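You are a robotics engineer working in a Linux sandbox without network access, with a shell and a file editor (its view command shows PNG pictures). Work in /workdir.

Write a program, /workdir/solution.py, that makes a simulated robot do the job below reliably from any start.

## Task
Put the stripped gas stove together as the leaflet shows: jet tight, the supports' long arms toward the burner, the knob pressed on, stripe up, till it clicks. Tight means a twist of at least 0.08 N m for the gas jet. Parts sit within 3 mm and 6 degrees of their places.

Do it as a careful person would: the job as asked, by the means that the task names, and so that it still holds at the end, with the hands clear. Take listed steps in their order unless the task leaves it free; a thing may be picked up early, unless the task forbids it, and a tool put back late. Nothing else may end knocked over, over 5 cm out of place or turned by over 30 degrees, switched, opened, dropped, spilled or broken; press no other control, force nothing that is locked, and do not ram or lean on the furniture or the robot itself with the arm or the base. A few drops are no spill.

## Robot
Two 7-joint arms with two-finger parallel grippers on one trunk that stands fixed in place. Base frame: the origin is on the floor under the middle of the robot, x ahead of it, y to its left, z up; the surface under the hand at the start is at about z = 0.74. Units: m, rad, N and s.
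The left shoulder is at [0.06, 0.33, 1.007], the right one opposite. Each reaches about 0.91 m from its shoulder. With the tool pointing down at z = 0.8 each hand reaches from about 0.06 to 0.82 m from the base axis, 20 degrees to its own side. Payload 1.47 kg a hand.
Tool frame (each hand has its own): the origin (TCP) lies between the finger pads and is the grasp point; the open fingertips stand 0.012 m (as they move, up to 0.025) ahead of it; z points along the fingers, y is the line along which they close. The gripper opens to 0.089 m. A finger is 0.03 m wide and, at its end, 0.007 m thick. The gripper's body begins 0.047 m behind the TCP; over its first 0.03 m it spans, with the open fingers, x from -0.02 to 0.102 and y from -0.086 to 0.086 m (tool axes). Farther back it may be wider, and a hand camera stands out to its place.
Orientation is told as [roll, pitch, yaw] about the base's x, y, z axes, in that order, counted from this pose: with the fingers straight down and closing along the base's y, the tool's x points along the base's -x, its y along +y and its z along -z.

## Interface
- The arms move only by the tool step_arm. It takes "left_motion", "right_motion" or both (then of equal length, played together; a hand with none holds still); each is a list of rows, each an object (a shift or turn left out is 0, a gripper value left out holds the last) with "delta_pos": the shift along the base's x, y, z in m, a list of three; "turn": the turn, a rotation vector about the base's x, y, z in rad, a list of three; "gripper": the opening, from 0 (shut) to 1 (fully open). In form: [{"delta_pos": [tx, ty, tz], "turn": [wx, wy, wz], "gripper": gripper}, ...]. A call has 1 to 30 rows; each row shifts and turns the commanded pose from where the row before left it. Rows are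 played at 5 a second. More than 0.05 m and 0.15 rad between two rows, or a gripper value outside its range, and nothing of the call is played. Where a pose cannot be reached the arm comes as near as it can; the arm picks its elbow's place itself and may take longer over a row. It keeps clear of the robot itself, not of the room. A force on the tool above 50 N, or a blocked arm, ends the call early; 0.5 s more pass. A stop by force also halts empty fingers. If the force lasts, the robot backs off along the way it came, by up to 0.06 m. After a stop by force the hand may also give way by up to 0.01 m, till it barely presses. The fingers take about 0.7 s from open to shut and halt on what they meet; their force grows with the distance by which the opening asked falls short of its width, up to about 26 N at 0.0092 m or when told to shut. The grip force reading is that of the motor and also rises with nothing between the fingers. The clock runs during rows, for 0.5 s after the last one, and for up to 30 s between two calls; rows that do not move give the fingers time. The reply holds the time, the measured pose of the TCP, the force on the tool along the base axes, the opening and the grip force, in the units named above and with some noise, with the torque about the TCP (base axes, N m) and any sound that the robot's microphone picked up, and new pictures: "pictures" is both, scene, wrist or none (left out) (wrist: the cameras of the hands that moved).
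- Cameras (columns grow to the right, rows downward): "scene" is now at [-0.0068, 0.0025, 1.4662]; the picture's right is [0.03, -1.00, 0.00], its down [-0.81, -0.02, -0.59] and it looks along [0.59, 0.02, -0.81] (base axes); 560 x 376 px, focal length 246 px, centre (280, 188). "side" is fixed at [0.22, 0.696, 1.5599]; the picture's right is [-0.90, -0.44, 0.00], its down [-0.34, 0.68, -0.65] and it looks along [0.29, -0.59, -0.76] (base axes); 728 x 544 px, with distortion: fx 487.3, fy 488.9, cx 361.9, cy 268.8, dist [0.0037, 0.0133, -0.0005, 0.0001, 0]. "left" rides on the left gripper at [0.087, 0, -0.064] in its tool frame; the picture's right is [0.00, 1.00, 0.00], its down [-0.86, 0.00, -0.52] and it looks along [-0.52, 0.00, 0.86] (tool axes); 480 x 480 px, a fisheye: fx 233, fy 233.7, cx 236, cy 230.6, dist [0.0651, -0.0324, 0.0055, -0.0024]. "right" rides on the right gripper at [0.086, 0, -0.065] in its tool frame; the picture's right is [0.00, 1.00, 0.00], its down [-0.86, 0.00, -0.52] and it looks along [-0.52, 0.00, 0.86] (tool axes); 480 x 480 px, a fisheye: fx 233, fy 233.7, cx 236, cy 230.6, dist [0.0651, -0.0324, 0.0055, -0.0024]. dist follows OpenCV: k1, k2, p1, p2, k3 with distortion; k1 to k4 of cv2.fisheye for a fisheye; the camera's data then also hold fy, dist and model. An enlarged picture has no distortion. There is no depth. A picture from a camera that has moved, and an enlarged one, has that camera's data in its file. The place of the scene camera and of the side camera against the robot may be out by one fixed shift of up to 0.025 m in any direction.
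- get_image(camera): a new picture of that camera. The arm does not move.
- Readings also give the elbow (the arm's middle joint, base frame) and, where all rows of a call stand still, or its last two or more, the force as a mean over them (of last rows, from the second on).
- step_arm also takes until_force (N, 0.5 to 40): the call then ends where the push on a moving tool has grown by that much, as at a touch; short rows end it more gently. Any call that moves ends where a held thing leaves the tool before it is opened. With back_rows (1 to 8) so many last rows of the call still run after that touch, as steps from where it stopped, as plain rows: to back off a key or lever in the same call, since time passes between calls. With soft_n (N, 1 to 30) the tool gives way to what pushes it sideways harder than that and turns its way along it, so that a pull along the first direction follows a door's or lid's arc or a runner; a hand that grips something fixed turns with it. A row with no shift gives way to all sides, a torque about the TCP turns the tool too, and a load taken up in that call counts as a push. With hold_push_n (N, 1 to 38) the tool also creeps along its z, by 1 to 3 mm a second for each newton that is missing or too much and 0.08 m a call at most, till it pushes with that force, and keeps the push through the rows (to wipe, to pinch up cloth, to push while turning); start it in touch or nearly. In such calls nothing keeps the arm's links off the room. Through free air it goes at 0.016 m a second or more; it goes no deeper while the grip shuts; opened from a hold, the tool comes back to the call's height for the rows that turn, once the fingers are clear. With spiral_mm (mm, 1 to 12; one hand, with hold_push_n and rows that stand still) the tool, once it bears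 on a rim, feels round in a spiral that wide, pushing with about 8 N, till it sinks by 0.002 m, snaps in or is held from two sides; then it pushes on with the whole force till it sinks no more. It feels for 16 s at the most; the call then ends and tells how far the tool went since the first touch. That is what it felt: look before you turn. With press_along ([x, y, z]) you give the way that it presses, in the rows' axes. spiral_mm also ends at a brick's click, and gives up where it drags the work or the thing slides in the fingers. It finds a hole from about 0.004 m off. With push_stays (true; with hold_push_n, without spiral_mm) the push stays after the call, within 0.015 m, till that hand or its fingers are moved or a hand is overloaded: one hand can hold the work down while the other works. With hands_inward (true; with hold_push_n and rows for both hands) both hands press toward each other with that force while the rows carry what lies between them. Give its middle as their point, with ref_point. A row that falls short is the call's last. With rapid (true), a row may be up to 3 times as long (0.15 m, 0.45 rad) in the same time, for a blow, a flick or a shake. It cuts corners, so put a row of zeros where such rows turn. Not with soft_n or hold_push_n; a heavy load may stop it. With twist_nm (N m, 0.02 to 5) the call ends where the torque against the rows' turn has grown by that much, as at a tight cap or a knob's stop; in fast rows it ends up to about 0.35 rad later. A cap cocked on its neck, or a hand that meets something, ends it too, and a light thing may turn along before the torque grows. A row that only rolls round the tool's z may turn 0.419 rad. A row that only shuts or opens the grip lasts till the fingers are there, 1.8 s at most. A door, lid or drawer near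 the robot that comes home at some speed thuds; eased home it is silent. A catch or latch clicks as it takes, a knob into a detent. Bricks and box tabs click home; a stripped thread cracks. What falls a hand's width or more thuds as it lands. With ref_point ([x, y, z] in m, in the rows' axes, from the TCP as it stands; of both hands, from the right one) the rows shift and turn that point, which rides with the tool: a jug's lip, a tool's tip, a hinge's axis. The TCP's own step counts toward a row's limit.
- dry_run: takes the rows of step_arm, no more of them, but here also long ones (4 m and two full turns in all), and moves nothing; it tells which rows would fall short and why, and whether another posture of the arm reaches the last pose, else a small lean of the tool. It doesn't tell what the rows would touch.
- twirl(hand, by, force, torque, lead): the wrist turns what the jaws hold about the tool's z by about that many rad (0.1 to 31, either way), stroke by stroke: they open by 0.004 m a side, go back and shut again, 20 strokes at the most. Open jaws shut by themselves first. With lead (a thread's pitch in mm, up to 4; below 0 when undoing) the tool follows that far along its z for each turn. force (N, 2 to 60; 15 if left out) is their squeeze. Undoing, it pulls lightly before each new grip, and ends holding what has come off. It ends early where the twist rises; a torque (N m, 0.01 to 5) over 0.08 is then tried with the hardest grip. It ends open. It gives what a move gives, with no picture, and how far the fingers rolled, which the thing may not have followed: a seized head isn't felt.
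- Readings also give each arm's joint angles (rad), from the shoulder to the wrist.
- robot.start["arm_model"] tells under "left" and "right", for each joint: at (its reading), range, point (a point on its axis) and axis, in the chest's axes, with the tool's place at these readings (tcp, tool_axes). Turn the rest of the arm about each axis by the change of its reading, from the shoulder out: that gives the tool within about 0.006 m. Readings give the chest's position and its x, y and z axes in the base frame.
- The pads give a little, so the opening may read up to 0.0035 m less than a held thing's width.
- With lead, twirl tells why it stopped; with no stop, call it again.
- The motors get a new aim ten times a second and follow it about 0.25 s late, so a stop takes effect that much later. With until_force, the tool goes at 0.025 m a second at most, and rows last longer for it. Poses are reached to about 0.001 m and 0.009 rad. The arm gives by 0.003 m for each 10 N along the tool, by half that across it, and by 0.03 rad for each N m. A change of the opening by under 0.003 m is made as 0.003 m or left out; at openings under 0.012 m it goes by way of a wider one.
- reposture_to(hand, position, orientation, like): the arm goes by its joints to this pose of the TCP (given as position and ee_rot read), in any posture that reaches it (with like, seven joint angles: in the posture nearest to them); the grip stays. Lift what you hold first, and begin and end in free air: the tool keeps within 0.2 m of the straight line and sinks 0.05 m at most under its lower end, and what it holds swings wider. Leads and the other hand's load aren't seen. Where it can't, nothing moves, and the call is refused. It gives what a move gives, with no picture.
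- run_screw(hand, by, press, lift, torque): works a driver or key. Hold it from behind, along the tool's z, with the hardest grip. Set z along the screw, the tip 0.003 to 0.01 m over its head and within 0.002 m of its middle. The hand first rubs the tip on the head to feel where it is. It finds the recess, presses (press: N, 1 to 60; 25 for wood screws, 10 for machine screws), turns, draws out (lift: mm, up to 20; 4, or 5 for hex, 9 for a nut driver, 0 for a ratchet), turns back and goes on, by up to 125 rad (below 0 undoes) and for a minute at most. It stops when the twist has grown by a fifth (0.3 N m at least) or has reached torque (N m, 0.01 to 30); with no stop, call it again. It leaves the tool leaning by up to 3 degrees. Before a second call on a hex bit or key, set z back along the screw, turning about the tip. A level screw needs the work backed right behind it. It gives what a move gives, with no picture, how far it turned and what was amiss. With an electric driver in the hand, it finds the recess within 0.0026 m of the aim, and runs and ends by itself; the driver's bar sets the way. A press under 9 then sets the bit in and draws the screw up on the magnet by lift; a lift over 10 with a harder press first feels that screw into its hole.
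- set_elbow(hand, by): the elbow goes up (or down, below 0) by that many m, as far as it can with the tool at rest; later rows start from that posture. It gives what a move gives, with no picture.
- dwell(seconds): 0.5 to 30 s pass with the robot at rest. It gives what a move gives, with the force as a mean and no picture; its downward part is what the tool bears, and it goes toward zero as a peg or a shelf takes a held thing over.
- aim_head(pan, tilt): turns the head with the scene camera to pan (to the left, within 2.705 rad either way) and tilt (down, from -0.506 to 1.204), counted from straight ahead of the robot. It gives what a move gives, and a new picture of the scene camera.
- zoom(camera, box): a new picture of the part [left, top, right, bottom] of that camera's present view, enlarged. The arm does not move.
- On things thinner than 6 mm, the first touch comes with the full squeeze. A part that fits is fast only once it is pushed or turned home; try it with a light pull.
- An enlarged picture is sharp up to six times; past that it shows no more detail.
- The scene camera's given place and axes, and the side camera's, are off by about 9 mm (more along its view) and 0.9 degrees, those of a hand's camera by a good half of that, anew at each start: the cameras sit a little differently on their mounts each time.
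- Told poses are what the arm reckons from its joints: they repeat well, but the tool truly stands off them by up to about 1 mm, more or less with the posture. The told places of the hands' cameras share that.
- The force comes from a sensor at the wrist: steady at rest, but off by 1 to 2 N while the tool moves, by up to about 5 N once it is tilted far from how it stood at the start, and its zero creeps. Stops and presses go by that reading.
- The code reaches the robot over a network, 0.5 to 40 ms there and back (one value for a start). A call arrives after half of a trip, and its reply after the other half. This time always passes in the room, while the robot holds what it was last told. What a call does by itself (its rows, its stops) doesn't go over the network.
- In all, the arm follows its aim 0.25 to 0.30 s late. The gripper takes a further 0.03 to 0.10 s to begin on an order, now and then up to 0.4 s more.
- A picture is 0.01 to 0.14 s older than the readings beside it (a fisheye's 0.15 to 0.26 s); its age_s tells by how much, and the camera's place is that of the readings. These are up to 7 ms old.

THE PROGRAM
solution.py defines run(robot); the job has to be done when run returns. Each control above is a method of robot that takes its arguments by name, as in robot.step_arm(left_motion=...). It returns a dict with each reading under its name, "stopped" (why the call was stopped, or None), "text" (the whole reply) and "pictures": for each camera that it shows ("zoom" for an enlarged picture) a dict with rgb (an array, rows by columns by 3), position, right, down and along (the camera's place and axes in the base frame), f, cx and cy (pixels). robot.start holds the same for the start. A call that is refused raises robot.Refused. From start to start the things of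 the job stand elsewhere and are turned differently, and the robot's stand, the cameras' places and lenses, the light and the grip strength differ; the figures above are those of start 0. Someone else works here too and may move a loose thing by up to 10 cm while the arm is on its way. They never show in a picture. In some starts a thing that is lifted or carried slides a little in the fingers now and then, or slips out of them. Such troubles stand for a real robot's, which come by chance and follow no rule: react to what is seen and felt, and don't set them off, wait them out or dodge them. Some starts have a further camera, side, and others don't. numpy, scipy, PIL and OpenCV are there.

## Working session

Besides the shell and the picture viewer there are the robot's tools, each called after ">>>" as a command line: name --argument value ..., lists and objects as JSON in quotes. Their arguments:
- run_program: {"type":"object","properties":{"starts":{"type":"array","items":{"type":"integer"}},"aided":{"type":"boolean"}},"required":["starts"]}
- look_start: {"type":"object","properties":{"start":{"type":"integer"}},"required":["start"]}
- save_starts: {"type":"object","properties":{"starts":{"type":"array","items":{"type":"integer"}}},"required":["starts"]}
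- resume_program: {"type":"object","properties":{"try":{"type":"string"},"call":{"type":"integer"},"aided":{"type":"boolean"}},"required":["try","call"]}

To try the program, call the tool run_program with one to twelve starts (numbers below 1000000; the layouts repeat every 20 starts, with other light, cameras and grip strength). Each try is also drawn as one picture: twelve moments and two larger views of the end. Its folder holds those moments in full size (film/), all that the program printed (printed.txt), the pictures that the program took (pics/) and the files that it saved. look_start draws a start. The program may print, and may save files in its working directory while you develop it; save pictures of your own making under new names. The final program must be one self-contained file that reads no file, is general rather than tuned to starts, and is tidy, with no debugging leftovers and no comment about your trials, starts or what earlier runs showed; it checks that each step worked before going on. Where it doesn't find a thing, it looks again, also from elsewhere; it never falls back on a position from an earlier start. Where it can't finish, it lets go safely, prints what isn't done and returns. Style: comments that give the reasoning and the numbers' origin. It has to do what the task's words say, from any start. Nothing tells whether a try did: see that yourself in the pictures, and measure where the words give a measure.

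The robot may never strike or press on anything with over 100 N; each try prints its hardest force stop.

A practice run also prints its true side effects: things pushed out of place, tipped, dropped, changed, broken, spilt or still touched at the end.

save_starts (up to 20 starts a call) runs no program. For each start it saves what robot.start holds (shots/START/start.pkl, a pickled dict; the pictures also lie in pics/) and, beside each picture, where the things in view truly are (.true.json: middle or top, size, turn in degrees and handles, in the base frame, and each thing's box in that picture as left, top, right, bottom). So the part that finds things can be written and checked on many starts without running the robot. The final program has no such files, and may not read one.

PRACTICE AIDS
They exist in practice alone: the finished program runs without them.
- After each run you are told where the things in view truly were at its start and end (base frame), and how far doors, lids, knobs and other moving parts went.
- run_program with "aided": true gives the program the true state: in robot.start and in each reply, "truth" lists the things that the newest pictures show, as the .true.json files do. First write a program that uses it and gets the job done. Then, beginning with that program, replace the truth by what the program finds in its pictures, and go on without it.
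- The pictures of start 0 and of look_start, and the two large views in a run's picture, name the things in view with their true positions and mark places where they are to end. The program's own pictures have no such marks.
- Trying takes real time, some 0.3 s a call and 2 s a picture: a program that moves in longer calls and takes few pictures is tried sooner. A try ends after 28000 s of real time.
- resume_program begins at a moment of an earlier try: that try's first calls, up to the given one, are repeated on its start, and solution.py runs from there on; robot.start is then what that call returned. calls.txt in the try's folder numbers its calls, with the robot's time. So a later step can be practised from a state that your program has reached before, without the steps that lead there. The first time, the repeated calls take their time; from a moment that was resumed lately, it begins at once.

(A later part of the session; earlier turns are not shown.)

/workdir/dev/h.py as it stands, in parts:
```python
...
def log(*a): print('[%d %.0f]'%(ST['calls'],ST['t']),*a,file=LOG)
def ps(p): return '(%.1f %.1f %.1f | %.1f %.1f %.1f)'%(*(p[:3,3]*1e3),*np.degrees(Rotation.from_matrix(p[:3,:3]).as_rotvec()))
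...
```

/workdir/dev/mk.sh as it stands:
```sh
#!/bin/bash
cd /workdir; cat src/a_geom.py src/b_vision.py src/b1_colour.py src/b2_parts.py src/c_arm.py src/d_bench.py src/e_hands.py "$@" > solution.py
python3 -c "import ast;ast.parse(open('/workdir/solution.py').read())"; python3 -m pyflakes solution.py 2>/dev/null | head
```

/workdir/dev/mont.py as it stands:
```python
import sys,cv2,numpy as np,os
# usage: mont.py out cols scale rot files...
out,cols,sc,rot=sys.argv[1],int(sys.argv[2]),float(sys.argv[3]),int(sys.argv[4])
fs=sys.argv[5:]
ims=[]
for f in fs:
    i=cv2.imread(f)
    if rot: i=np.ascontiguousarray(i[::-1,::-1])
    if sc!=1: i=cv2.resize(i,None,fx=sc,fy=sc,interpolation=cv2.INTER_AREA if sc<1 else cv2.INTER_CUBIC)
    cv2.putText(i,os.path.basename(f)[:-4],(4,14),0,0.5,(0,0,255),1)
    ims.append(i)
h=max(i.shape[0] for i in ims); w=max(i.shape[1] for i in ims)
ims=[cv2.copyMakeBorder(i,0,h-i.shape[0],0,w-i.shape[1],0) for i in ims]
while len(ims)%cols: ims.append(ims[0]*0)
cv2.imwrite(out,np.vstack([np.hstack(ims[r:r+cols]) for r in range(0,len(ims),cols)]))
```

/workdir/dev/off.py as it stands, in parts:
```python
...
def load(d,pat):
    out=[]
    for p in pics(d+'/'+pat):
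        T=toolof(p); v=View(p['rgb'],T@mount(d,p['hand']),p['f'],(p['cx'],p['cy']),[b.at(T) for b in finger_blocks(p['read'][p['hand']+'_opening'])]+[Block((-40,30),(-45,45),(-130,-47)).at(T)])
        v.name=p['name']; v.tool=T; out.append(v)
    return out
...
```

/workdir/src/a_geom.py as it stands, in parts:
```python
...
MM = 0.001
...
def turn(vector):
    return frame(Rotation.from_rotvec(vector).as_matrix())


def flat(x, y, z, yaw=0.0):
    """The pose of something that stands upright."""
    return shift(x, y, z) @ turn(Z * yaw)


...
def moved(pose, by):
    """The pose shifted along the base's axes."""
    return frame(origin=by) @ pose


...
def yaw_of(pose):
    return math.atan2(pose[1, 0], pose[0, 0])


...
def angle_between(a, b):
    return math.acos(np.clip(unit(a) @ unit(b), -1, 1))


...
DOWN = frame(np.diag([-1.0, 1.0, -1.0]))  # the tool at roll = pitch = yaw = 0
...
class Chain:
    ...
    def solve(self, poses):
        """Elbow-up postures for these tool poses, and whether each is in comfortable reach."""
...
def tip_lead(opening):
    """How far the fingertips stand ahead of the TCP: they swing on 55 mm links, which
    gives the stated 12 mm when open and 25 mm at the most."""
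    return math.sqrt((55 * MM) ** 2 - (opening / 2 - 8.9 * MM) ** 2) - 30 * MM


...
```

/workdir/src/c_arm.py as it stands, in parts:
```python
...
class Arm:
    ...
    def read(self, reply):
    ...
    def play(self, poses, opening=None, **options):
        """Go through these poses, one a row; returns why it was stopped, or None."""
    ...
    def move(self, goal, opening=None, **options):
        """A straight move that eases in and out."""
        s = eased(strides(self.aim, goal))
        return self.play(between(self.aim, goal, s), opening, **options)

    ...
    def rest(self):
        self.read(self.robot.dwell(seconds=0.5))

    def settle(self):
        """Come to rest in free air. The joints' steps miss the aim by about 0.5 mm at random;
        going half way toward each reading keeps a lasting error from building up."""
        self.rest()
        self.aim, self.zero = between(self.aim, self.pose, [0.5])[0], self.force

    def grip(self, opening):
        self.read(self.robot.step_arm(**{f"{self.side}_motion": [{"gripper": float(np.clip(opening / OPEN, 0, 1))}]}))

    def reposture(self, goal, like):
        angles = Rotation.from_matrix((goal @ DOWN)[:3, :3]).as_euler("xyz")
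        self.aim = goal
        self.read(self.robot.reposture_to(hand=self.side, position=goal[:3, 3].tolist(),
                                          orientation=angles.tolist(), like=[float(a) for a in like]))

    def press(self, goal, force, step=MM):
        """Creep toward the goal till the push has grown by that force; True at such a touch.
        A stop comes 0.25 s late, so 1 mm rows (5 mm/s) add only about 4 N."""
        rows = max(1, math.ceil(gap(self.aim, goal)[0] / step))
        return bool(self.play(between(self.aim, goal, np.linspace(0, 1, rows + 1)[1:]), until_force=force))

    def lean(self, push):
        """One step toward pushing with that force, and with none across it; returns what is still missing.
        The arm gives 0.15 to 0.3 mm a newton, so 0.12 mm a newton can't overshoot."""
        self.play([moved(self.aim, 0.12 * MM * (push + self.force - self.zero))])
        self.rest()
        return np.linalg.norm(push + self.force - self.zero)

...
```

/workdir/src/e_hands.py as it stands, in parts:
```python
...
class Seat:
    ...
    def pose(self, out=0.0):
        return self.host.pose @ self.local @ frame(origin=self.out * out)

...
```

```bash
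cd /workdir; cut -c1-260 runs/016_start108/log.txt
```

```text
[0 0] (303.3 17.1 796.3 | 179.8 0.3 0.9)
[0 0] [[ 0.56  0.44 -0.    1.37 -0.    1.33  1.35]
 [ 0.56  0.55 -0.    1.64 -0.    0.96  1.35]] [ True  True]
[1 652]   grip 0.0 -> 0.0 F [-0.3 -0.2  0. ]
[2 656] reposture_to {'hand': 'left'} | 
[5 661] step_arm {'until_force': 4} | stopped in row 8 (left hand): the force on the tool changed by as much as was asked; the commanded pose now lies on the row's line, as far along as the tool got
[5 661]   press True (4,) short [-0.1   0.2   7.12] F [-0.2 -0.1  0.5] M [ 0.03 -0.04  0.  ]
[7 662] hold [566.   10.6 845.3] [-0.6  0.9  4. ] [ 0.04 -0.02 -0.01] 19.357169214531343
[9 664] hold [565.9  10.6 845.3] [-0.4  1.7  6.6] [ 0.05 -0.01 -0.03] 16.93103658964802
[11 666] hold [565.9  10.6 845.2] [-0.9  1.1  9.2] [ 0.03 -0.01  0.  ] 14.728543716199507
[13 668] hold [565.8  10.6 845.2] [ 0.4  0.9 10.1] [ 0.03 -0.04 -0.02] 13.336791218280355
[15 669] hold [565.7  10.6 845.2] [ 0.9  1.6 12.5] [ 0.01 -0.03 -0.06] 11.060289327137875
[17 671] hold [565.7  10.6 845.2] [ 0.2  1.9 14.3] [ 0.05 -0.01 -0.04] 9.965440281292143
[19 673] hold [565.6  10.7 845.1] [ 1.8  0.8 14.6] [ 0.01 -0.04 -0.04] 8.693100712634129
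[21 675] hold [565.6  10.6 845.1] [ 1.1  1.3 16.2] [ 0.   -0.04 -0.04] 7.828793010419934
[24 676] near [ 4.  -0.2  0. ] F [ 0.3  0.6 -0.4] M [-0.09  0.06  0.  ] [(' stove', [0.48, 0.142, 0.779], -90.0, 0), (' cover', [0.487, 0.01, 0.823], -90.0, 0), ('s knob', [0.328, 0.016, 0.781], -90.0, 91)]
[25 680] step_arm {'until_force': 4} | stopped in row 13 (right hand): the force on the tool changed by as much as was asked; the commanded pose now lies on the row's line, as far along as the tool got
[25 680]   press True (4,) short [-3.2  -0.15  0.25] F [-0.6  0.1 -0.2] M [-0.1   0.06 -0.01]
[28 681] push [12.7 -0.1  0.2] F [-2.1 -0.2  0.4] M [-0.12  0.1  -0.03] [(' stove', [0.48, 0.142, 0.779], -90.0, 0), (' cover', [0.487, 0.01, 0.823], -90.0, 0), ('s knob', [0.337, 0.017, 0.781], -90.0, 91)]
[28 681]      L [-0.6  0.1  0.6]
[31 683] push [12.8 -0.1  0.2] F [-4.1 -0.8  1.4] M [-0.12  0.1  -0.05] [(' stove', [0.48, 0.142, 0.779], -90.0, 0), (' cover', [0.487, 0.01, 0.823], -90.0, 0), ('s knob', [0.337, 0.017, 0.781], -90.0, 91)]
[31 683]      L [-0.5 -0.1  0.5]
[34 685] push [12.9 -0.2  0.2] F [-5.9  0.2  1.5] M [-0.1   0.13 -0.04] [(' stove', [0.48, 0.142, 0.779], -90.0, 0), (' cover', [0.487, 0.01, 0.823], -90.0, 0), ('s knob', [0.337, 0.017, 0.781], -90.0, 91)]
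[34 685]      L [-0.3 -0.2  0.5]
[37 687] push [13.  -0.2  0.1] F [-7.7 -0.1  2.3] M [-0.11  0.14 -0.07] [(' stove', [0.481, 0.142, 0.779], -90.0, 0), (' cover', [0.487, 0.01, 0.823], -90.0, 0), ('s knob', [0.337, 0.017, 0.781], -90.0, 91)]
[37 687]      L [-0.1 -0.2  0.3]
[40 688] push [13.1 -0.3  0.1] F [-9.4 -0.6  3.1] M [-0.11  0.17 -0.09] [(' stove', [0.481, 0.142, 0.779], -90.0, 0), (' cover', [0.487, 0.01, 0.823], -90.0, 0), ('s knob', [0.337, 0.017, 0.781], -90.0, 91)]
[40 688]      L [-0.2  0.   0.3]
[43 690] push [13.6 -0.1  0.5] F [-11.9  -0.7   2.6] M [-0.14  0.18 -0.07] [(' stove', [0.481, 0.142, 0.779], -90.0, 0), (' cover', [0.487, 0.01, 0.823], -90.0, 0), ('s knob', [0.337, 0.017, 0.781], -90.0, 91)]
[43 690]      L [-0.1 -0.3  0.1]
[46 692] push [15.6 -0.6  0.6] F [-11.3  -0.8   2.4] M [-0.14  0.18 -0.04] [(' stove', [0.482, 0.143, 0.779], -90.0, 0), (' cover', [0.488, 0.01, 0.823], -90.0, 0), ('s knob', [0.339, 0.016, 0.781], -90.0, 91)]
[46 692]      L [-0.3 -0.4  0.2]
[49 694] push [17.2 -1.1  0.5] F [-11.8  -1.3   2.4] M [-0.15  0.16 -0.03] [(' stove', [0.483, 0.143, 0.779], -89.0, 0), (' cover', [0.49, 0.011, 0.823], -90.0, 0), ('s knob', [0.341, 0.016, 0.781], -90.0, 91)]
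[49 694]      L [ 0.1 -0.1  0.2]
[52 696] push [19.1 -1.5  0.7] F [-10.7  -0.9   0.6] M [-0.13  0.2   0.02] [(' stove', [0.484, 0.143, 0.779], -89.0, 0), (' cover', [0.491, 0.011, 0.823], -89.0, 0), ('s knob', [0.343, 0.015, 0.781], -90.0, 91)]
[52 696]      L [-0.3 -0.5  0.1]
[55 697] push [21.4 -2.1  0.5] F [-10.5  -0.7   0.3] M [-0.14  0.21  0.03] [(' stove', [0.485, 0.143, 0.779], -89.0, 0), (' cover', [0.494, 0.011, 0.823], -89.0, 0), ('s knob', [0.345, 0.015, 0.781], -90.0, 91)]
[55 697]      L [-0.1 -0.2  0.3]
[58 699] push [23.4 -2.5  0.7] F [-10.8  -2.2   0.6] M [-0.14  0.22  0.  ] [(' stove', [0.487, 0.144, 0.779], -88.0, 0), (' cover', [0.496, 0.012, 0.823], -89.0, 0), ('s knob', [0.347, 0.014, 0.781], -90.0, 91)]
[58 699]      L [-0.1 -0.4  0.3]
[61 701] push [25.3 -2.9  0.6] F [-10.5  -2.4   0.8] M [-0.14  0.22  0.01] [(' stove', [0.488, 0.144, 0.779], -88.0, 0), (' cover', [0.497, 0.012, 0.823], -88.0, 0), ('s knob', [0.349, 0.014, 0.781], -90.0, 91)]
[61 701]      L [-0.6  0.1  0.4]
[64 702] push [27.2 -3.4  0.4] F [-11.7  -3.3   1.3] M [-0.14  0.19 -0.03] [(' stove', [0.489, 0.144, 0.779], -88.0, 0), (' cover', [0.499, 0.012, 0.823], -88.0, 0), ('s knob', [0.351, 0.013, 0.781], -90.0, 91)]
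[64 702]      L [ 0.  -0.3  0.2]
[67 704] push [29.5 -3.9  0.6] F [-11.   -2.3   0.6] M [-0.12  0.18  0.01] [(' stove', [0.491, 0.144, 0.779], -87.0, 0), (' cover', [0.502, 0.012, 0.823], -88.0, 0), ('s knob', [0.353, 0.013, 0.781], -89.0, 91)]
[67 704]      L [-0.1 -0.4  0.2]
[70 706] pull [29.3 -3.9  0.6] F [-8.5 -2.4 -0.1] M [-0.11  0.23  0.01] [(' stove', [0.491, 0.144, 0.779], -87.0, 0), (' cover', [0.502, 0.012, 0.823], -88.0, 0), ('s knob', [0.353, 0.013, 0.781], -90.0, 91)]
[73 708] pull [28.9 -3.9  0.8] F [-5.4 -1.8 -1.2] M [-0.12  0.16  0.02] [(' stove', [0.491, 0.144, 0.779], -87.0, 0), (' cover', [0.502, 0.012, 0.823], -88.0, 0), ('s knob', [0.353, 0.013, 0.781], -90.0, 91)]
[76 710] pull [28.8 -4.   0.8] F [-3.5 -1.4 -2.2] M [-0.1   0.14  0.02] [(' stove', [0.491, 0.144, 0.779], -87.0, 0), (' cover', [0.502, 0.012, 0.823], -88.0, 0), ('s knob', [0.353, 0.013, 0.782], -90.0, 91)]
[79 711] pull [28.7 -4.1  0.9] F [-1.9 -1.2 -4. ] M [-0.11  0.17  0.01] [(' stove', [0.491, 0.144, 0.779], -87.0, 0), (' cover', [0.502, 0.012, 0.823], -88.0, 0), ('s knob', [0.353, 0.013, 0.782], -90.0, 91)]
[82 713] pull [28.6 -4.   0.8] F [ 1. -2. -6.] M [-0.12  0.2  -0.01] [(' stove', [0.491, 0.144, 0.779], -87.0, 0), (' cover', [0.502, 0.012, 0.823], -88.0, 0), ('s knob', [0.352, 0.013, 0.782], -90.0, 91)]
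[85 715] pull [28.5 -4.1  0.8] F [ 0.4  0.  -3.9] M [-0.1   0.16  0.02] [(' stove', [0.491, 0.144, 0.779], -87.0, 0), (' cover', [0.502, 0.012, 0.823], -88.0, 0), ('s knob', [0.352, 0.013, 0.782], -90.0, 91)]
[86 716]   grip 21.0 -> 20.4 F [ 0.4  0.5 -0.5]
[87 716] open [27.7 -3.9  1.4] F [ 0.4  0.5 -0.5] M [-0.08  0.05  0.  ] [(' stove', [0.491, 0.144, 0.779], -87.0, 0), (' cover', [0.502, 0.012, 0.823], -88.0, 0), ('s knob', [0.352, 0.012, 0.781], -87.0, 90)]
[90 718] up [28.  -4.  62.4] F [ 0.6  0.6 -0.3] M [-0.09  0.08  0.  ] [(' stove', [0.491, 0.144, 0.779], -87.0, 0), (' cover', [0.502, 0.012, 0.823], -88.0, 0), ('s knob', [0.352, 0.012, 0.781], -87.0, 90)]
```

```bash
cd /workdir; sed -i 's/0.12 \* MM \* (push/0.3 * MM * (push/' src/c_arm.py; cat > dev/k2.py <<'EOF'
def job(robot):
    st0=pickle.load(open('/workdir/shots/8/start.pkl','rb'))
    robot.start={**st0,**robot.start,'pictures':st0['pictures']}
    a=Arm(robot,'right'); L=Arm(robot,'left'); p0=a.pose.copy(); log(ps(p0))
    def tr(w):
        r=robot.get_image(camera='right'); log(w,(a.pose[:3,3]-p0[:3,3])*1e3,'F',a.force,'M',a.moment,[(t['name'][-6:],t['centre'],t['yaw'],t['tilt']) for t in r['truth'] if t['name'] in('gas knob','stripped gas stove')])
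    g=flat(.566,.0105,.82+tip_lead(0)+0.004,math.pi*1.25)@DOWN
    q,ok=L.chain.solve([moved(g,Z*.15),g]); log(q,ok)
    L.grip(0); L.reposture(moved(g,Z*.15),q[0]); L.move(g); L.settle()
    a.settle(); a.move(moved(a.aim,X*0.004)); tr('near')
    a.press(moved(a.aim,X*0.012),4)
    L.press(moved(g,-Z*0.01),4)
    for k in range(8):
        m=L.lean(-25*Z-8*X); log('hold',L.pose[:3,3]*1e3,L.force,L.moment,m)
        if m<4: break
    for k in range(9):
        m=a.lean(X*min(28,10+4*k)); L.read(a.reply); tr('push'); log('     L',L.force)
        if a.heard: log(list(a.reply.keys())[20:]); break
    for k in range(6):
        m=a.lean(-X*5); tr('pull')
        if m<2: break
    a.grip(0.021); tr('open')
    a.move(moved(a.aim,Z*0.06)); L.read(a.reply); L.move(moved(L.aim,Z*.05)); tr('up')
EOF
dev/mk.sh dev/h.py dev/k2.py
```

```text
(no output)
```

>>> resume_program --try "012_start108" --call 432 --aided true

```text
start 108: the program ran to its end; ended at 698 s after 58 calls; force stops 0; side effects: none; picture: runs/017_start108/film.png
truly, at the start (base frame, m): stripped gas stove middle [0.481, 0.14, 0.779], turned -90.0 degrees; spark igniter middle [0.333, 0.395, 0.78], turned -88.0 degrees; drip pan middle [0.551, 0.458, 0.754], turned -86.0 degrees; burner cup middle [0.497, -0.333, 0.766], turned -23.0 degrees; burner crown middle [0.329, 0.53, 0.756], turned -88.0 degrees; burner cap middle [0.378, -0.311, 0.748], turned 163.0 degrees; canister bay cover middle [0.521, -0.107, 0.753], turned -90.0 degrees; pan support middle [0.524, -0.204, 0.775], turned -99.0 degrees; pan support middle [0.564, -0.21, 0.775], turned -99.0 degrees; pan support middle [0.603, -0.217, 0.775], turned -99.0 degrees; pan support middle [0.643, -0.223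, 0.775], turned -99.0 degrees; gas jet middle [0.331, 0.445, 0.757], turned -88.0 degrees; gas knob middle [0.309, -0.116, 0.768], turned -86.0 degrees; knob rest middle [0.314, -0.116, 0.746], turned -86.0 degrees; support rack middle [0.583, -0.22, 0.751], turned -99.0 degrees; heat cover middle [0.542, -0.5, 0.751], turned -90.0 degrees
truly, at the end (base frame, m): stripped gas stove middle [0.48, 0.142, 0.779], turned -90.0 degrees; spark igniter middle [0.487, 0.122, 0.794], turned -133.0 degrees; drip pan middle [0.486, 0.163, 0.807], turned -90.0 degrees; burner cup middle [0.487, 0.163, 0.795], turned 22.0 degrees; burner crown middle [0.487, 0.163, 0.823], turned -142.0 degrees; burner cap middle [0.487, 0.163, 0.833], turned -148.0 degrees; canister bay cover middle [0.485, 0.011, 0.823], turned -90.0 degrees; pan support middle [0.546, 0.222, 0.823], turned 45.0 degrees; pan support middle [0.427, 0.223, 0.823], turned 135.0 degrees; pan support middle [0.427, 0.104, 0.823], turned -134.0 degrees; pan support middle [0.546, 0.104, 0.823], turned -45.0 degrees; gas knob middle [0.338, 0.016, 0.781], turned -90.0 degrees; knob rest middle [0.314, -0.115, 0.746], turned -86.0 degrees; support rack middle [0.58, -0.22, 0.751], turned -99.0 degrees; leaflet middle [0.787, 0.172, 0.873], turned -90.0 degrees
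```

```bash
cd /workdir; cut -c1-200 runs/017_start108/log.txt
```

```text
[0 0] (303.3 17.1 796.3 | 179.8 0.3 0.9)
[0 0] [[ 0.56  0.44 -0.    1.37 -0.    1.33  1.35]
 [ 0.56  0.55 -0.    1.64 -0.    0.96  1.35]] [ True  True]
[1 652]   grip 0.0 -> 0.0 F [-0.3 -0.2  0. ]
[2 656] reposture_to {'hand': 'left'} | 
[7 660] near [ 3.4  0.4 -0.1] F [ 0.4  0.6 -0.5] M [-0.09  0.05 -0.01] [(' stove', [0.48, 0.142, 0.779], -90.0, 0), ('s knob', [0.327, 0.017, 0.781], -89.0, 91)]
[8 662] step_arm {'until_force': 4} | stopped in row 7 (right hand): the force on the tool changed by as much as was asked; the commanded pose now lies on the row's line, as far along as the tool got
[8 662]   press True (4,) short [-9.1  -0.25  0.1 ] F [0.6 0.4 0. ] M [-0.13  0.02 -0.02]
[9 664] step_arm {'until_force': 4} | stopped in row 8 (left hand): the force on the tool changed by as much as was asked; the commanded pose now lies on the row's line, as far along as the tool got
[9 664]   press True (4,) short [0.3  0.2  7.12] F [ 0.  -0.4  0.5] M [ 0.05 -0.03  0.  ]
[11 666] hold [566.2  10.7 845.2] [1.3 0.6 8.6] [ 0.    0.   -0.02] 17.881834357805687
[13 668] hold [566.1  10.8 845.1] [ 1.3  2.2 15.2] [ 0.01  0.01 -0.06] 12.219656296312102
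[15 670] hold [566.   10.8 845.1] [ 1.3  2.2 18.9] [ 0.    0.04 -0.07] 9.434511116109835
[17 671] hold [565.8  10.9 845.1] [ 4.1  1.2 20. ] [-0.06 -0.01 -0.07] 6.590902821313633
[19 673] hold [565.7  11.  845.1] [ 4.7  1.5 22.4] [-0.07 -0.02 -0.04] 4.579301256742125
[21 675] hold [565.3  11.  845.3] [ 7.  -0.3 21.2] [-0.1  -0.06  0.  ] 4.101219330881976
[23 676] hold [565.2  11.  845.2] [ 6.   0.6 24. ] [-0.1  -0.04  0.  ] 2.3853720883753127
[26 678] push [ 8.8 -0.4  0.2] F [ 0.1  0.6 -0.3] M [-0.09  0.03  0.  ] [(' stove', [0.48, 0.142, 0.779], -90.0, 0), ('s knob', [0.333, 0.016, 0.781], -90.0, 91)]
[26 678]      L [ 5.9  0.6 24. ]
[29 680] push [12.7  0.3  0.4] F [-2.2  0.   0.2] M [-0.11  0.1  -0.02] [(' stove', [0.48, 0.142, 0.779], -90.0, 0), ('s knob', [0.337, 0.017, 0.781], -90.0, 91)]
[29 680]      L [ 5.8  0.5 24.1]
[32 682] push [13.   0.2  0.4] F [-9.1 -0.5  2.9] M [-0.12  0.15 -0.07] [(' stove', [0.48, 0.142, 0.779], -90.0, 0), ('s knob', [0.337, 0.017, 0.781], -90.0, 91)]
[32 682]      L [ 6.   0.5 23.7]
[35 684] push [13.3 -0.3  0.4] F [-13.8   0.3   2.2] M [-0.1   0.18 -0.04] [(' stove', [0.48, 0.142, 0.779], -90.0, 0), ('s knob', [0.337, 0.017, 0.781], -89.0, 91)]
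[35 684]      L [ 6.   0.4 23.7]
[36 684] step_arm {} | heard: snap
[38 685] push [14.7 -0.2  1. ] F [-19.   -0.7   3.8] M [-0.1   0.4  -0.07] [(' stove', [0.48, 0.142, 0.779], -90.0, 0), ('s knob', [0.338, 0.016, 0.781], -90.0, 90)]
[38 685]      L [ 6.2  0.4 23.7]
[38 685] ['right_elbow', 'chest position', 'chest axes', 'head pan, tilt', 'truth', 'pictures']
[41 687] pull [14.6 -0.3  1. ] F [-5.3  3.2 -4.8] M [-0.1   0.39  0.01] [(' stove', [0.48, 0.142, 0.779], -90.0, 0), ('s knob', [0.338, 0.016, 0.781], -90.0, 90)]
[44 689] pull [14.4 -0.2  1. ] F [-2.1  1.3 -3.5] M [-0.14  0.31  0.01] [(' stove', [0.48, 0.142, 0.779], -90.0, 0), ('s knob', [0.338, 0.016, 0.781], -90.0, 90)]
[47 691] pull [14.3 -0.2  1. ] F [ 2.6  2.  -5.1] M [-0.17  0.25  0.03] [(' stove', [0.48, 0.142, 0.779], -90.0, 0), ('s knob', [0.338, 0.016, 0.781], -90.0, 90)]
[50 692] pull [14.3 -0.1  0.9] F [ 3.  -1.2 -0.7] M [-0.22  0.15  0.02] [(' stove', [0.48, 0.142, 0.779], -90.0, 0), ('s knob', [0.338, 0.016, 0.781], -90.0, 90)]
[53 694] pull [14.2 -0.1  1. ] F [ 4.8 -0.8 -1.3] M [-0.21  0.15  0.03] [(' stove', [0.48, 0.142, 0.779], -90.0, 0), ('s knob', [0.338, 0.016, 0.781], -90.0, 90)]
[54 696]   grip 21.0 -> 20.4 F [ 0.3  0.6 -0.4]
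[55 696] open [13.9 -0.1  1.3] F [ 0.3  0.6 -0.4] M [-0.09  0.04  0.  ] [(' stove', [0.48, 0.142, 0.779], -90.0, 0), ('s knob', [0.338, 0.016, 0.781], -90.0, 90)]
[58 698] up [10.8 -0.4 59.8] F [0.3 0.8 0. ] M [-0.14  0.04  0.  ] [(' stove', [0.48, 0.142, 0.779], -90.0, 0), ('s knob', [0.338, 0.016, 0.781], -90.0, 90)]
```

```bash
cd /workdir; cat > dev/k3.py <<'EOF'
def job(robot):
    st0=pickle.load(open('/workdir/shots/8/start.pkl','rb'))
    robot.start={**st0,**robot.start,'pictures':st0['pictures']}
    a=Arm(robot,'left'); p0=a.pose.copy(); log(ps(p0),a.joints)
    def tr(w):
        r=robot.get_image(camera='left'); log(w,(a.pose[:3,3]-p0[:3,3])*1e3,'lean %.1f'%math.degrees(angle_between(a.pose[:3,2],-Z)),'yaw %.0f'%math.degrees(yaw_of(a.pose)),a.joints,'F',a.force,'M',a.moment,[(t['name'][-6:],t['centre'],t['yaw'],t['foot_top_z'][0]) for t in r['truth'] if t['name'] in('gas jet','stripped gas stove')])
    tr('start'); done=0
    for k in range(12):
        r=a.read(robot.twirl(hand='left',by=5,force=20,torque=0.15,lead=1.4)); tr('tw'); a.aim=a.pose
        if k==0: log(list(r.keys())[20:])
        if 'twist' in r['text']: break
        done+=5
        a.move(moved(flat(*p0[:3,3],yaw_of(a.pose)+math.pi)@DOWN,-Z*min(7,done*7/32)*MM)); a.settle(); tr('  re')
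EOF
dev/mk.sh dev/h.py dev/k3.py
```

```text
(no output)
```

>>> resume_program --try "012_start108" --call 102 --aided true

```text
start 108: the program ran to its end; ended at 260 s after 33 calls; force stops 0; side effects: none; picture: runs/018_start108/film.png
truly, at the start (base frame, m): stripped gas stove middle [0.481, 0.14, 0.779], turned -90.0 degrees; spark igniter middle [0.333, 0.395, 0.78], turned -88.0 degrees; drip pan middle [0.551, 0.458, 0.754], turned -86.0 degrees; burner cup middle [0.497, -0.333, 0.766], turned -23.0 degrees; burner crown middle [0.329, 0.53, 0.756], turned -88.0 degrees; burner cap middle [0.378, -0.311, 0.748], turned 163.0 degrees; canister bay cover middle [0.521, -0.107, 0.753], turned -90.0 degrees; pan support middle [0.524, -0.204, 0.775], turned -99.0 degrees; pan support middle [0.564, -0.21, 0.775], turned -99.0 degrees; pan support middle [0.603, -0.217, 0.775], turned -99.0 degrees; pan support middle [0.643, -0.223, 0.775], turned -99.0 degrees; gas jet middle [0.331, 0.445, 0.757], turned -88.0 degrees; gas knob middle [0.309, -0.116, 0.768], turned -86.0 degrees; knob rest middle [0.314, -0.116, 0.746], turned -86.0 degrees; support rack middle [0.583, -0.22, 0.751], turned -99.0 degrees; heat cover middle [0.542, -0.5, 0.751], turned -90.0 degrees
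truly, at the end (base frame, m): stripped gas stove middle [0.48, 0.142, 0.779], turned -90.0 degrees; spark igniter middle [0.333, 0.395, 0.78], turned -88.0 degrees; drip pan middle [0.551, 0.458, 0.754], turned -86.0 degrees; burner cup middle [0.497, -0.333, 0.766], turned -23.0 degrees; burner crown middle [0.329, 0.53, 0.756], turned -88.0 degrees; burner cap middle [0.378, -0.311, 0.748], turned 163.0 degrees; canister bay cover middle [0.521, -0.107, 0.753], turned -90.0 degrees; pan support middle [0.524, -0.204, 0.775], turned -99.0 degrees; pan support middle [0.564, -0.21, 0.775], turned -99.0 degrees; pan support middle [0.603, -0.217, 0.775], turned -99.0 degrees; pan support middle [0.643, -0.223, 0.775], turned -99.0 degrees; gas jet middle [0.486, 0.163, 0.779], turned -2.0 degrees; gas knob middle [0.309, -0.116, 0.768], turned -86.0 degrees; leaflet middle [0.787, 0.172, 0.873], turned -90.0 degrees; knob rest middle [0.314, -0.116, 0.746], turned -86.0 degrees; burner parts board middle [0.331, 0.47, 0.753], turned -88.0 degrees
```

```bash
cd /workdir; cut -c1-260 runs/018_start108/log.txt
```

```text
[0 0] (487.1 162.1 805.8 | -142.1 -109.5 -1.2) [ 0.15  0.23  0.23  2.27 -0.11  0.65  1.78]
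[1 0] start [0. 0. 0.] lean 1.0 yaw 75 [ 0.15  0.23  0.23  2.27 -0.11  0.65  1.78] F [-0.3 -0.2  0.1] M [ 0.    0.01 -0.01] [(' stove', [0.481, 0.141, 0.779], -90.0, 0.74), ('as jet', [0.487, 0.163, 0.787], -73.0, 0.778)]
[2 114] twirl {'hand': 'left', 'by': 5} | fingers rolled: 4.992 / strokes: 2
[3 114] tw [-1.4 -0.5 -0.9] lean 1.0 yaw 149 [-0.41  0.32  0.8   2.27 -0.39  0.68 -3.02] F [-0.1  0.   0. ] M [-0.01 -0.02 -0.01] [(' stove', [0.481, 0.141, 0.779], -90.0, 0.74), ('as jet', [0.487, 0.162, 0.783], -2.0, 0.774)]
[3 114] ['right_elbow', 'chest position', 'chest axes', 'head pan, tilt', 'fingers rolled', 'strokes', 'truth', 'pictures']
[6 116]   re [ 0.  -0.4 -0.8] lean 0.4 yaw 149 [-0.42  0.33  0.8   2.26 -0.38  0.69 -3.04] F [ 0.  -0.1  0.1] M [ 0.02  0.   -0.01] [(' stove', [0.481, 0.141, 0.779], -90.0, 0.74), ('as jet', [0.487, 0.162, 0.783], -2.0, 0.774)]
[7 143] twirl {'hand': 'left', 'by': 5} | fingers rolled: 4.992 / strokes: 3
[8 143] tw [-1.2 -0.6 -1.4] lean 0.5 yaw -137 [-0.35  0.3   0.72  2.28 -0.33  0.65 -1.78] F [0.1 0.1 0. ] M [ 0.    0.02 -0.01] [(' stove', [0.48, 0.141, 0.779], -90.0, 0.74), ('as jet', [0.486, 0.162, 0.782], 72.0, 0.773)]
[11 145]   re [ 0.1  0.5 -2.6] lean 0.2 yaw -137 [-0.35  0.31  0.72  2.27 -0.33  0.67 -1.78] F [ 0.1 -0.3  0.1] M [0.05 0.01 0.  ] [(' stove', [0.48, 0.141, 0.779], -90.0, 0.74), ('as jet', [0.486, 0.162, 0.782], 72.0, 0.773)]
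[12 171] twirl {'hand': 'left', 'by': 5} | fingers rolled: 4.992 / strokes: 3
[13 171] tw [-1.  -0.7 -3.9] lean 0.4 yaw -63 [-0.07  0.26  0.44  2.27 -0.17  0.64 -0.59] F [ 0.1 -0.2  0. ] M [0.04 0.03 0.  ] [(' stove', [0.48, 0.141, 0.779], -90.0, 0.74), ('as jet', [0.486, 0.162, 0.782], 147.0, 0.773)]
[16 173]   re [-0.3  0.3 -3. ] lean 0.2 yaw -62 [-0.07  0.25  0.44  2.28 -0.18  0.64 -0.59] F [ 0.2 -0.2 -0.1] M [ 0.03  0.03 -0.01] [(' stove', [0.48, 0.141, 0.779], -90.0, 0.74), ('as jet', [0.486, 0.162, 0.782], 147.0, 0.773)]
[17 191] twirl {'hand': 'left', 'by': 5} | fingers rolled: 4.992 / strokes: 3
[18 191] tw [-1.  -0.8 -4.1] lean 0.1 yaw -169 [-0.3   0.3   0.68  2.27 -0.31  0.65 -2.34] F [ 0.4 -0.2  0. ] M [ 0.04  0.06 -0.01] [(' stove', [0.48, 0.141, 0.779], -90.0, 0.74), ('as jet', [0.486, 0.162, 0.781], -140.0, 0.772)]
[21 193]   re [ 0.1 -0.8 -4. ] lean 0.1 yaw -169 [-0.3   0.3   0.68  2.27 -0.31  0.66 -2.34] F [ 0.3 -0.2  0. ] M [0.04 0.05 0.  ] [(' stove', [0.48, 0.141, 0.779], -90.0, 0.74), ('as jet', [0.486, 0.162, 0.781], -140.0, 0.772)]
[22 219] twirl {'hand': 'left', 'by': 5} | fingers rolled: 4.992 / strokes: 3
[23 219] tw [-1.5 -0.8 -5.5] lean 0.4 yaw -94 [-0.17  0.28  0.55  2.28 -0.23  0.64 -1.11] F [ 0.2 -0.2  0.1] M [0.03 0.04 0.  ] [(' stove', [0.48, 0.141, 0.779], -90.0, 0.74), ('as jet', [0.486, 0.162, 0.78], -65.0, 0.771)]
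[26 221]   re [ 0.1  0.3 -5.3] lean 0.2 yaw -95 [-0.17  0.27  0.54  2.28 -0.24  0.64 -1.1 ] F [ 0.3 -0.3  0.2] M [0.04 0.04 0.  ] [(' stove', [0.48, 0.141, 0.779], -90.0, 0.74), ('as jet', [0.486, 0.162, 0.78], -65.0, 0.771)]
[27 239] twirl {'hand': 'left', 'by': 5} | fingers rolled: 4.992 / strokes: 3
[28 239] tw [-1.9 -0.2 -6.4] lean 0.3 yaw 159 [-0.42  0.34  0.8   2.27 -0.4   0.67 -2.83] F [ 0.  -0.1  0.1] M [0.01 0.   0.  ] [(' stove', [0.479, 0.141, 0.779], -90.0, 0.74), ('as jet', [0.485, 0.162, 0.779], 10.0, 0.77)]
[31 241]   re [ 0.  -0.2 -6.7] lean 0.1 yaw 159 [-0.43  0.35  0.8   2.27 -0.4   0.67 -2.84] F [ 0.1 -0.1  0.1] M [0.01 0.01 0.  ] [(' stove', [0.479, 0.141, 0.779], -90.0, 0.74), ('as jet', [0.485, 0.162, 0.779], 10.0, 0.77)]
[32 260] twirl {'hand': 'left', 'by': 5} | fingers rolled: 0.017 / strokes: 2 / stopped: the twist at the wrist rose to the torque asked for
[33 260] tw [ 0.2 -1.  -7.1] lean 0.3 yaw -34 [ 0.05  0.26  0.33  2.28 -0.13  0.62 -0.13] F [ 0.  -0.1  0. ] M [ 0.    0.01 -0.01] [(' stove', [0.48, 0.142, 0.779], -90.0, 0.74), ('as jet', [0.486, 0.163, 0.779], -2.0, 0.77)]
```

```bash
cd /workdir/runs/012_start108; python3 /workdir/dev/mont.py /workdir/view/m.png 4 0.9 0 o_019_JET_0.jpg o_019_JET_1.jpg o_022_JET_0.jpg o_024_JET_0.jpg o_026_IGNITER_1.jpg o_028_IGNITER_0.jpg o_043_CROWN_1.jpg o_046_CROWN_0.jpg
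```

```text
(no output)
```

View /workdir/view/m.png

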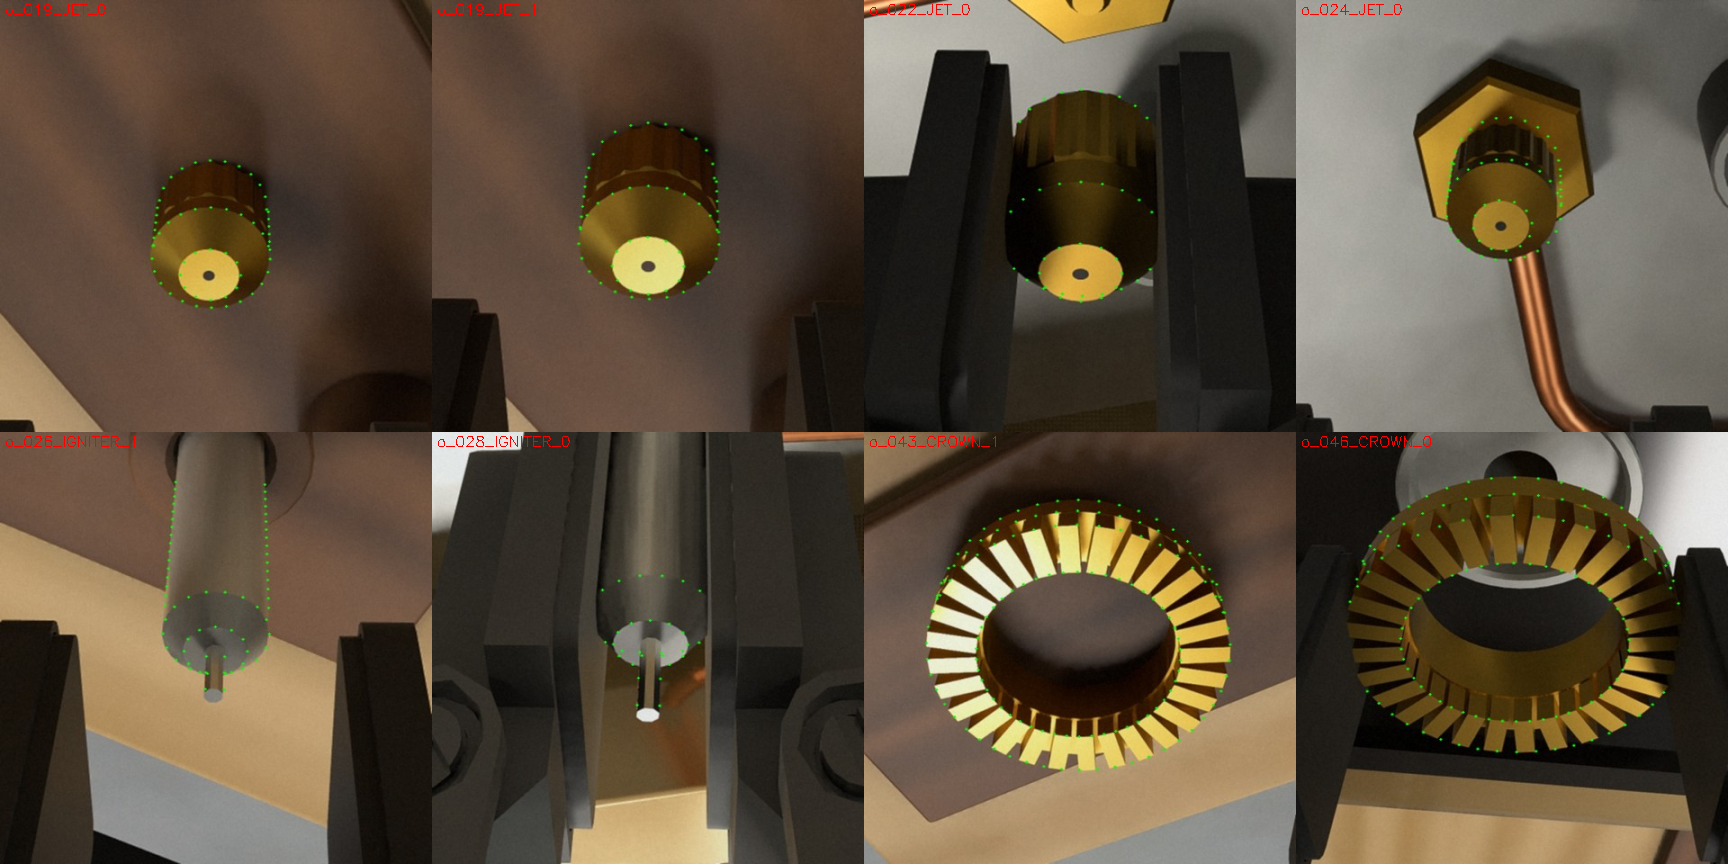

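```bash
cd /workdir; cat > dev/k4.py <<'EOF'
def job(robot):
    st0=pickle.load(open('/workdir/shots/8/start.pkl','rb'))
    robot.start={**st0,**robot.start,'pictures':st0['pictures']}
    a=Arm(robot,'left'); p0=a.pose.copy(); log(ps(p0),a.joints)
    def tr(w):
        r=robot.get_image(camera='left'); log(w,(a.pose[:3,3]-p0[:3,3])*1e3,'yaw %.2f'%math.degrees(yaw_of(a.pose)),'F',a.force,'M',a.moment,[(t['name'][-6:],t['centre'],t['yaw'],t['foot_top_z'][0]) for t in r['truth'] if t['name'] in('gas jet',)])
    a.settle(); tr('start'); a.grip(0); a.rest(); tr('grip')
    for k in range(30):
        a.play([a.aim@turn(Z*0.008)]); a.rest(); tr('r')
        if abs(a.moment[2])>0.6 or a.heard: break
EOF
dev/mk.sh dev/h.py dev/k4.py
```

```text
(no output)
```

>>> resume_program --try "018_start108" --call 33 --aided true

```text
start 108: the program ran to its end; ended at 95 s after 95 calls; force stops 0; side effects: none; picture: runs/019_start108/film.png
truly, at the start (base frame, m): stripped gas stove middle [0.481, 0.14, 0.779], turned -90.0 degrees; spark igniter middle [0.333, 0.395, 0.78], turned -88.0 degrees; drip pan middle [0.551, 0.458, 0.754], turned -86.0 degrees; burner cup middle [0.497, -0.333, 0.766], turned -23.0 degrees; burner crown middle [0.329, 0.53, 0.756], turned -88.0 degrees; burner cap middle [0.378, -0.311, 0.748], turned 163.0 degrees; canister bay cover middle [0.521, -0.107, 0.753], turned -90.0 degrees; pan support middle [0.524, -0.204, 0.775], turned -99.0 degrees; pan support middle [0.564, -0.21, 0.775], turned -99.0 degrees; pan support middle [0.603, -0.217, 0.775], turned -99.0 degrees; pan support middle [0.643, -0.223, 0.775], turned -99.0 degrees; gas jet middle [0.331, 0.445, 0.757], turned -88.0 degrees; gas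 knob middle [0.309, -0.116, 0.768], turned -86.0 degrees; knob rest middle [0.314, -0.116, 0.746], turned -86.0 degrees; support rack middle [0.583, -0.22, 0.751], turned -99.0 degrees; heat cover middle [0.542, -0.5, 0.751], turned -90.0 degrees
truly, at the end (base frame, m): stripped gas stove middle [0.481, 0.14, 0.779], turned -90.0 degrees; spark igniter middle [0.333, 0.395, 0.78], turned -88.0 degrees; drip pan middle [0.551, 0.458, 0.754], turned -86.0 degrees; burner cup middle [0.497, -0.333, 0.766], turned -23.0 degrees; burner crown middle [0.329, 0.53, 0.756], turned -88.0 degrees; burner cap middle [0.378, -0.311, 0.748], turned 163.0 degrees; canister bay cover middle [0.521, -0.107, 0.753], turned -90.0 degrees; pan support middle [0.524, -0.204, 0.775], turned -99.0 degrees; pan support middle [0.564, -0.21, 0.775], turned -99.0 degrees; pan support middle [0.603, -0.217, 0.775], turned -99.0 degrees; pan support middle [0.643, -0.223, 0.775], turned -99.0 degrees; gas jet middle [0.331, 0.445, 0.757], turned -88.0 degrees; gas knob middle [0.309, -0.116, 0.768], turned -86.0 degrees; upper baking plate middle [0.37, -0.657, 0.766], turned -90.0 degrees; leaflet middle [0.787, 0.172, 0.873], turned -90.0 degrees; heat cover middle [0.542, -0.5, 0.751], turned -90.0 degrees
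```

```bash
cd /workdir; cut -c1-200 runs/019_start108/log.txt; head -3 runs/018_start108/calls.txt; tail -3 runs/018_start108/calls.txt
```

```text
[0 0] (500.5 159.7 1080.2 | 173.6 0.3 46.7) [ 0.44 -0.37  0.01  2.27 -0.3   0.79  0.62]
[2 39] start [ 0.  -0.1 -0.1] yaw 0.26 F [ 0.   0.1 -0.1] M [ 0.01 -0.01 -0.01] [('as jet', [0.331, 0.445, 0.757], -88.0, 0.748)]
[3 41]   grip 0.0 -> 0.0 F [-0.1  0.   0. ]
[5 42] grip [ 0.  -0.1  0. ] yaw 0.26 F [-0.1  0.1  0. ] M [ 0.   -0.02 -0.01] [('as jet', [0.331, 0.445, 0.757], -88.0, 0.748)]
[8 44] r [ 0.  -0.1  0. ] yaw -0.49 F [ 0.  -0.1  0. ] M [0.03 0.01 0.01] [('as jet', [0.331, 0.445, 0.757], -88.0, 0.748)]
[11 45] r [ 0.  -0.1  0. ] yaw -1.01 F [ 0.1  0.  -0.1] M [0.01 0.   0.  ] [('as jet', [0.331, 0.445, 0.757], -88.0, 0.748)]
[14 47] r [ 0.1 -0.1  0. ] yaw -1.81 F [0.1 0.2 0. ] M [-0.01  0.02 -0.01] [('as jet', [0.331, 0.445, 0.757], -88.0, 0.748)]
[17 49] r [ 0.1 -0.1  0. ] yaw -1.81 F [0.1 0.2 0.1] M [-0.01  0.02 -0.02] [('as jet', [0.331, 0.445, 0.757], -88.0, 0.748)]
[20 51] r [ 0.1 -0.1  0. ] yaw -2.78 F [-0.2  0.2  0.1] M [-0.01 -0.01 -0.02] [('as jet', [0.331, 0.445, 0.757], -88.0, 0.748)]
[23 52] r [ 0.1 -0.1  0. ] yaw -2.78 F [0.  0.2 0. ] M [-0.02  0.01 -0.03] [('as jet', [0.331, 0.445, 0.757], -88.0, 0.748)]
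[26 54] r [0.1 0.  0. ] yaw -3.30 F [0.  0.2 0.1] M [-0.01  0.01 -0.02] [('as jet', [0.331, 0.445, 0.757], -88.0, 0.748)]
[29 56] r [ 0.1 -0.1  0. ] yaw -4.10 F [0.1 0.2 0. ] M [ 0.    0.01 -0.01] [('as jet', [0.331, 0.445, 0.757], -88.0, 0.748)]
[32 58] r [-0.7  0.  -0.1] yaw -4.62 F [ 0.1  0.1 -0.2] M [ 0.    0.   -0.01] [('as jet', [0.331, 0.445, 0.757], -88.0, 0.748)]
[35 59] r [-0.7  0.5 -0.1] yaw -5.19 F [-0.1  0.   0. ] M [ 0.01 -0.01 -0.01] [('as jet', [0.331, 0.445, 0.757], -88.0, 0.748)]
[38 61] r [-0.5  0.6  0.3] yaw -5.71 F [0.1 0.  0.1] M [ 0.02  0.02 -0.01] [('as jet', [0.331, 0.445, 0.757], -88.0, 0.748)]
[41 63] r [-0.5  0.6  0.3] yaw -6.51 F [-0.2  0.2  0.1] M [-0.01 -0.02 -0.02] [('as jet', [0.331, 0.445, 0.757], -88.0, 0.748)]
[44 65] r [-0.5  0.6  0.3] yaw -6.51 F [0.  0.2 0.1] M [-0.01  0.01 -0.02] [('as jet', [0.331, 0.445, 0.757], -88.0, 0.748)]
[47 66] r [-0.4  0.4  0.3] yaw -7.48 F [ 0.   0.  -0.1] M [ 0.01 -0.01 -0.01] [('as jet', [0.331, 0.445, 0.757], -88.0, 0.748)]
[50 68] r [-0.4  0.5  0.3] yaw -8.00 F [ 0.2 -0.1 -0.1] M [0.02 0.02 0.  ] [('as jet', [0.331, 0.445, 0.757], -88.0, 0.748)]
[53 70] r [-0.4  0.5  0.3] yaw -8.80 F [0.2 0.  0. ] M [ 0.02  0.03 -0.01] [('as jet', [0.331, 0.445, 0.757], -88.0, 0.748)]
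[56 72] r [-0.4  0.5  0.3] yaw -8.80 F [ 0.3 -0.1 -0.1] M [0.02 0.03 0.  ] [('as jet', [0.331, 0.445, 0.757], -88.0, 0.748)]
[59 74] r [-0.2  0.2  0.4] yaw -9.83 F [0.  0.2 0. ] M [-0.01  0.   -0.02] [('as jet', [0.331, 0.445, 0.757], -88.0, 0.748)]
[62 75] r [-0.2  0.2  0.4] yaw -9.83 F [0.  0.2 0.1] M [ 0.    0.01 -0.02] [('as jet', [0.331, 0.445, 0.757], -88.0, 0.748)]
[65 77] r [-0.2  0.3  0.4] yaw -10.29 F [0.1 0.1 0.1] M [ 0.    0.02 -0.02] [('as jet', [0.331, 0.445, 0.757], -88.0, 0.748)]
[68 79] r [-0.2  0.2  0.4] yaw -11.09 F [0.1 0.1 0. ] M [ 0.01  0.02 -0.01] [('as jet', [0.331, 0.445, 0.757], -88.0, 0.748)]
[71 81] r [-0.1  0.3  0.4] yaw -11.61 F [0.2 0.  0.1] M [ 0.01  0.04 -0.02] [('as jet', [0.331, 0.445, 0.757], -88.0, 0.748)]
[74 82] r [-0.1  0.3  0.4] yaw -12.30 F [0.1 0.1 0. ] M [ 0.    0.01 -0.02] [('as jet', [0.331, 0.445, 0.757], -88.0, 0.748)]
[77 84] r [-0.1  0.3  0.4] yaw -12.30 F [0.  0.1 0. ] M [ 0.    0.   -0.02] [('as jet', [0.331, 0.445, 0.757], -88.0, 0.748)]
[80 86] r [-0.2  0.2  0.4] yaw -13.21 F [0.1 0.1 0.1] M [ 0.01  0.02 -0.01] [('as jet', [0.331, 0.445, 0.757], -88.0, 0.748)]
[83 88] r [-0.2  0.3  0.4] yaw -13.73 F [0.  0.1 0. ] M [ 0.01  0.02 -0.01] [('as jet', [0.331, 0.445, 0.757], -88.0, 0.748)]
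[86 90] r [-0.2  0.2  0.4] yaw -14.42 F [0.  0.2 0. ] M [ 0.    0.   -0.01] [('as jet', [0.331, 0.445, 0.757], -88.0, 0.748)]
[89 91] r [-0.3  0.1  0.3] yaw -14.87 F [0.1 0.1 0. ] M [ 0.    0.02 -0.01] [('as jet', [0.331, 0.445, 0.757], -88.0, 0.748)]
[92 93] r [-0.3  0.3  0.2] yaw -15.22 F [ 0.   0.  -0.2] M [ 0.02 -0.02  0.  ] [('as jet', [0.331, 0.445, 0.757], -88.0, 0.748)]
[95 95] r [-0.3  0.2  0.2] yaw -16.02 F [ 0.  -0.1  0. ] M [0.03 0.   0.  ] [('as jet', [0.331, 0.445, 0.757], -88.0, 0.748)]
1 3.1 s reposture_to
2 5.9 s reposture_to
3 6.6 s step_arm
133 240.8 s get_image
134 260.3 s twirl
135 260.3 s get_image
```

>>> resume_program --try "018_start108" --call 135 --aided true

```text
start 108: the program ran to its end; ended at 316 s after 95 calls; force stops 0; side effects: ws jet is still touched; picture: runs/020_start108/film.png
truly, at the start (base frame, m): stripped gas stove middle [0.481, 0.14, 0.779], turned -90.0 degrees; spark igniter middle [0.333, 0.395, 0.78], turned -88.0 degrees; drip pan middle [0.551, 0.458, 0.754], turned -86.0 degrees; burner cup middle [0.497, -0.333, 0.766], turned -23.0 degrees; burner crown middle [0.329, 0.53, 0.756], turned -88.0 degrees; burner cap middle [0.378, -0.311, 0.748], turned 163.0 degrees; canister bay cover middle [0.521, -0.107, 0.753], turned -90.0 degrees; pan support middle [0.524, -0.204, 0.775], turned -99.0 degrees; pan support middle [0.564, -0.21, 0.775], turned -99.0 degrees; pan support middle [0.603, -0.217, 0.775], turned -99.0 degrees; pan support middle [0.643, -0.223, 0.775], turned -99.0 degrees; gas jet middle [0.331, 0.445, 0.757], turned -88.0 degrees; gas knob middle [0.309, -0.116, 0.768], turned -86.0 degrees; knob rest middle [0.314, -0.116, 0.746], turned -86.0 degrees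; support rack middle [0.583, -0.22, 0.751], turned -99.0 degrees; heat cover middle [0.542, -0.5, 0.751], turned -90.0 degrees
truly, at the end (base frame, m): stripped gas stove middle [0.48, 0.142, 0.779], turned -90.0 degrees; spark igniter middle [0.333, 0.395, 0.78], turned -88.0 degrees; drip pan middle [0.551, 0.458, 0.754], turned -86.0 degrees; burner cup middle [0.497, -0.333, 0.766], turned -23.0 degrees; burner crown middle [0.329, 0.53, 0.756], turned -88.0 degrees; burner cap middle [0.378, -0.311, 0.748], turned 163.0 degrees; canister bay cover middle [0.521, -0.107, 0.753], turned -90.0 degrees; pan support middle [0.524, -0.204, 0.775], turned -99.0 degrees; pan support middle [0.564, -0.21, 0.775], turned -99.0 degrees; pan support middle [0.603, -0.217, 0.775], turned -99.0 degrees; pan support middle [0.643, -0.223, 0.775], turned -99.0 degrees; gas jet middle [0.486, 0.163, 0.779], turned -2.0 degrees; gas knob middle [0.309, -0.116, 0.768], turned -86.0 degrees; leaflet middle [0.787, 0.172, 0.873], turned -90.0 degrees; knob rest middle [0.314, -0.116, 0.746], turned -86.0 degrees; burner parts board middle [0.331, 0.47, 0.753], turned -88.0 degrees
```

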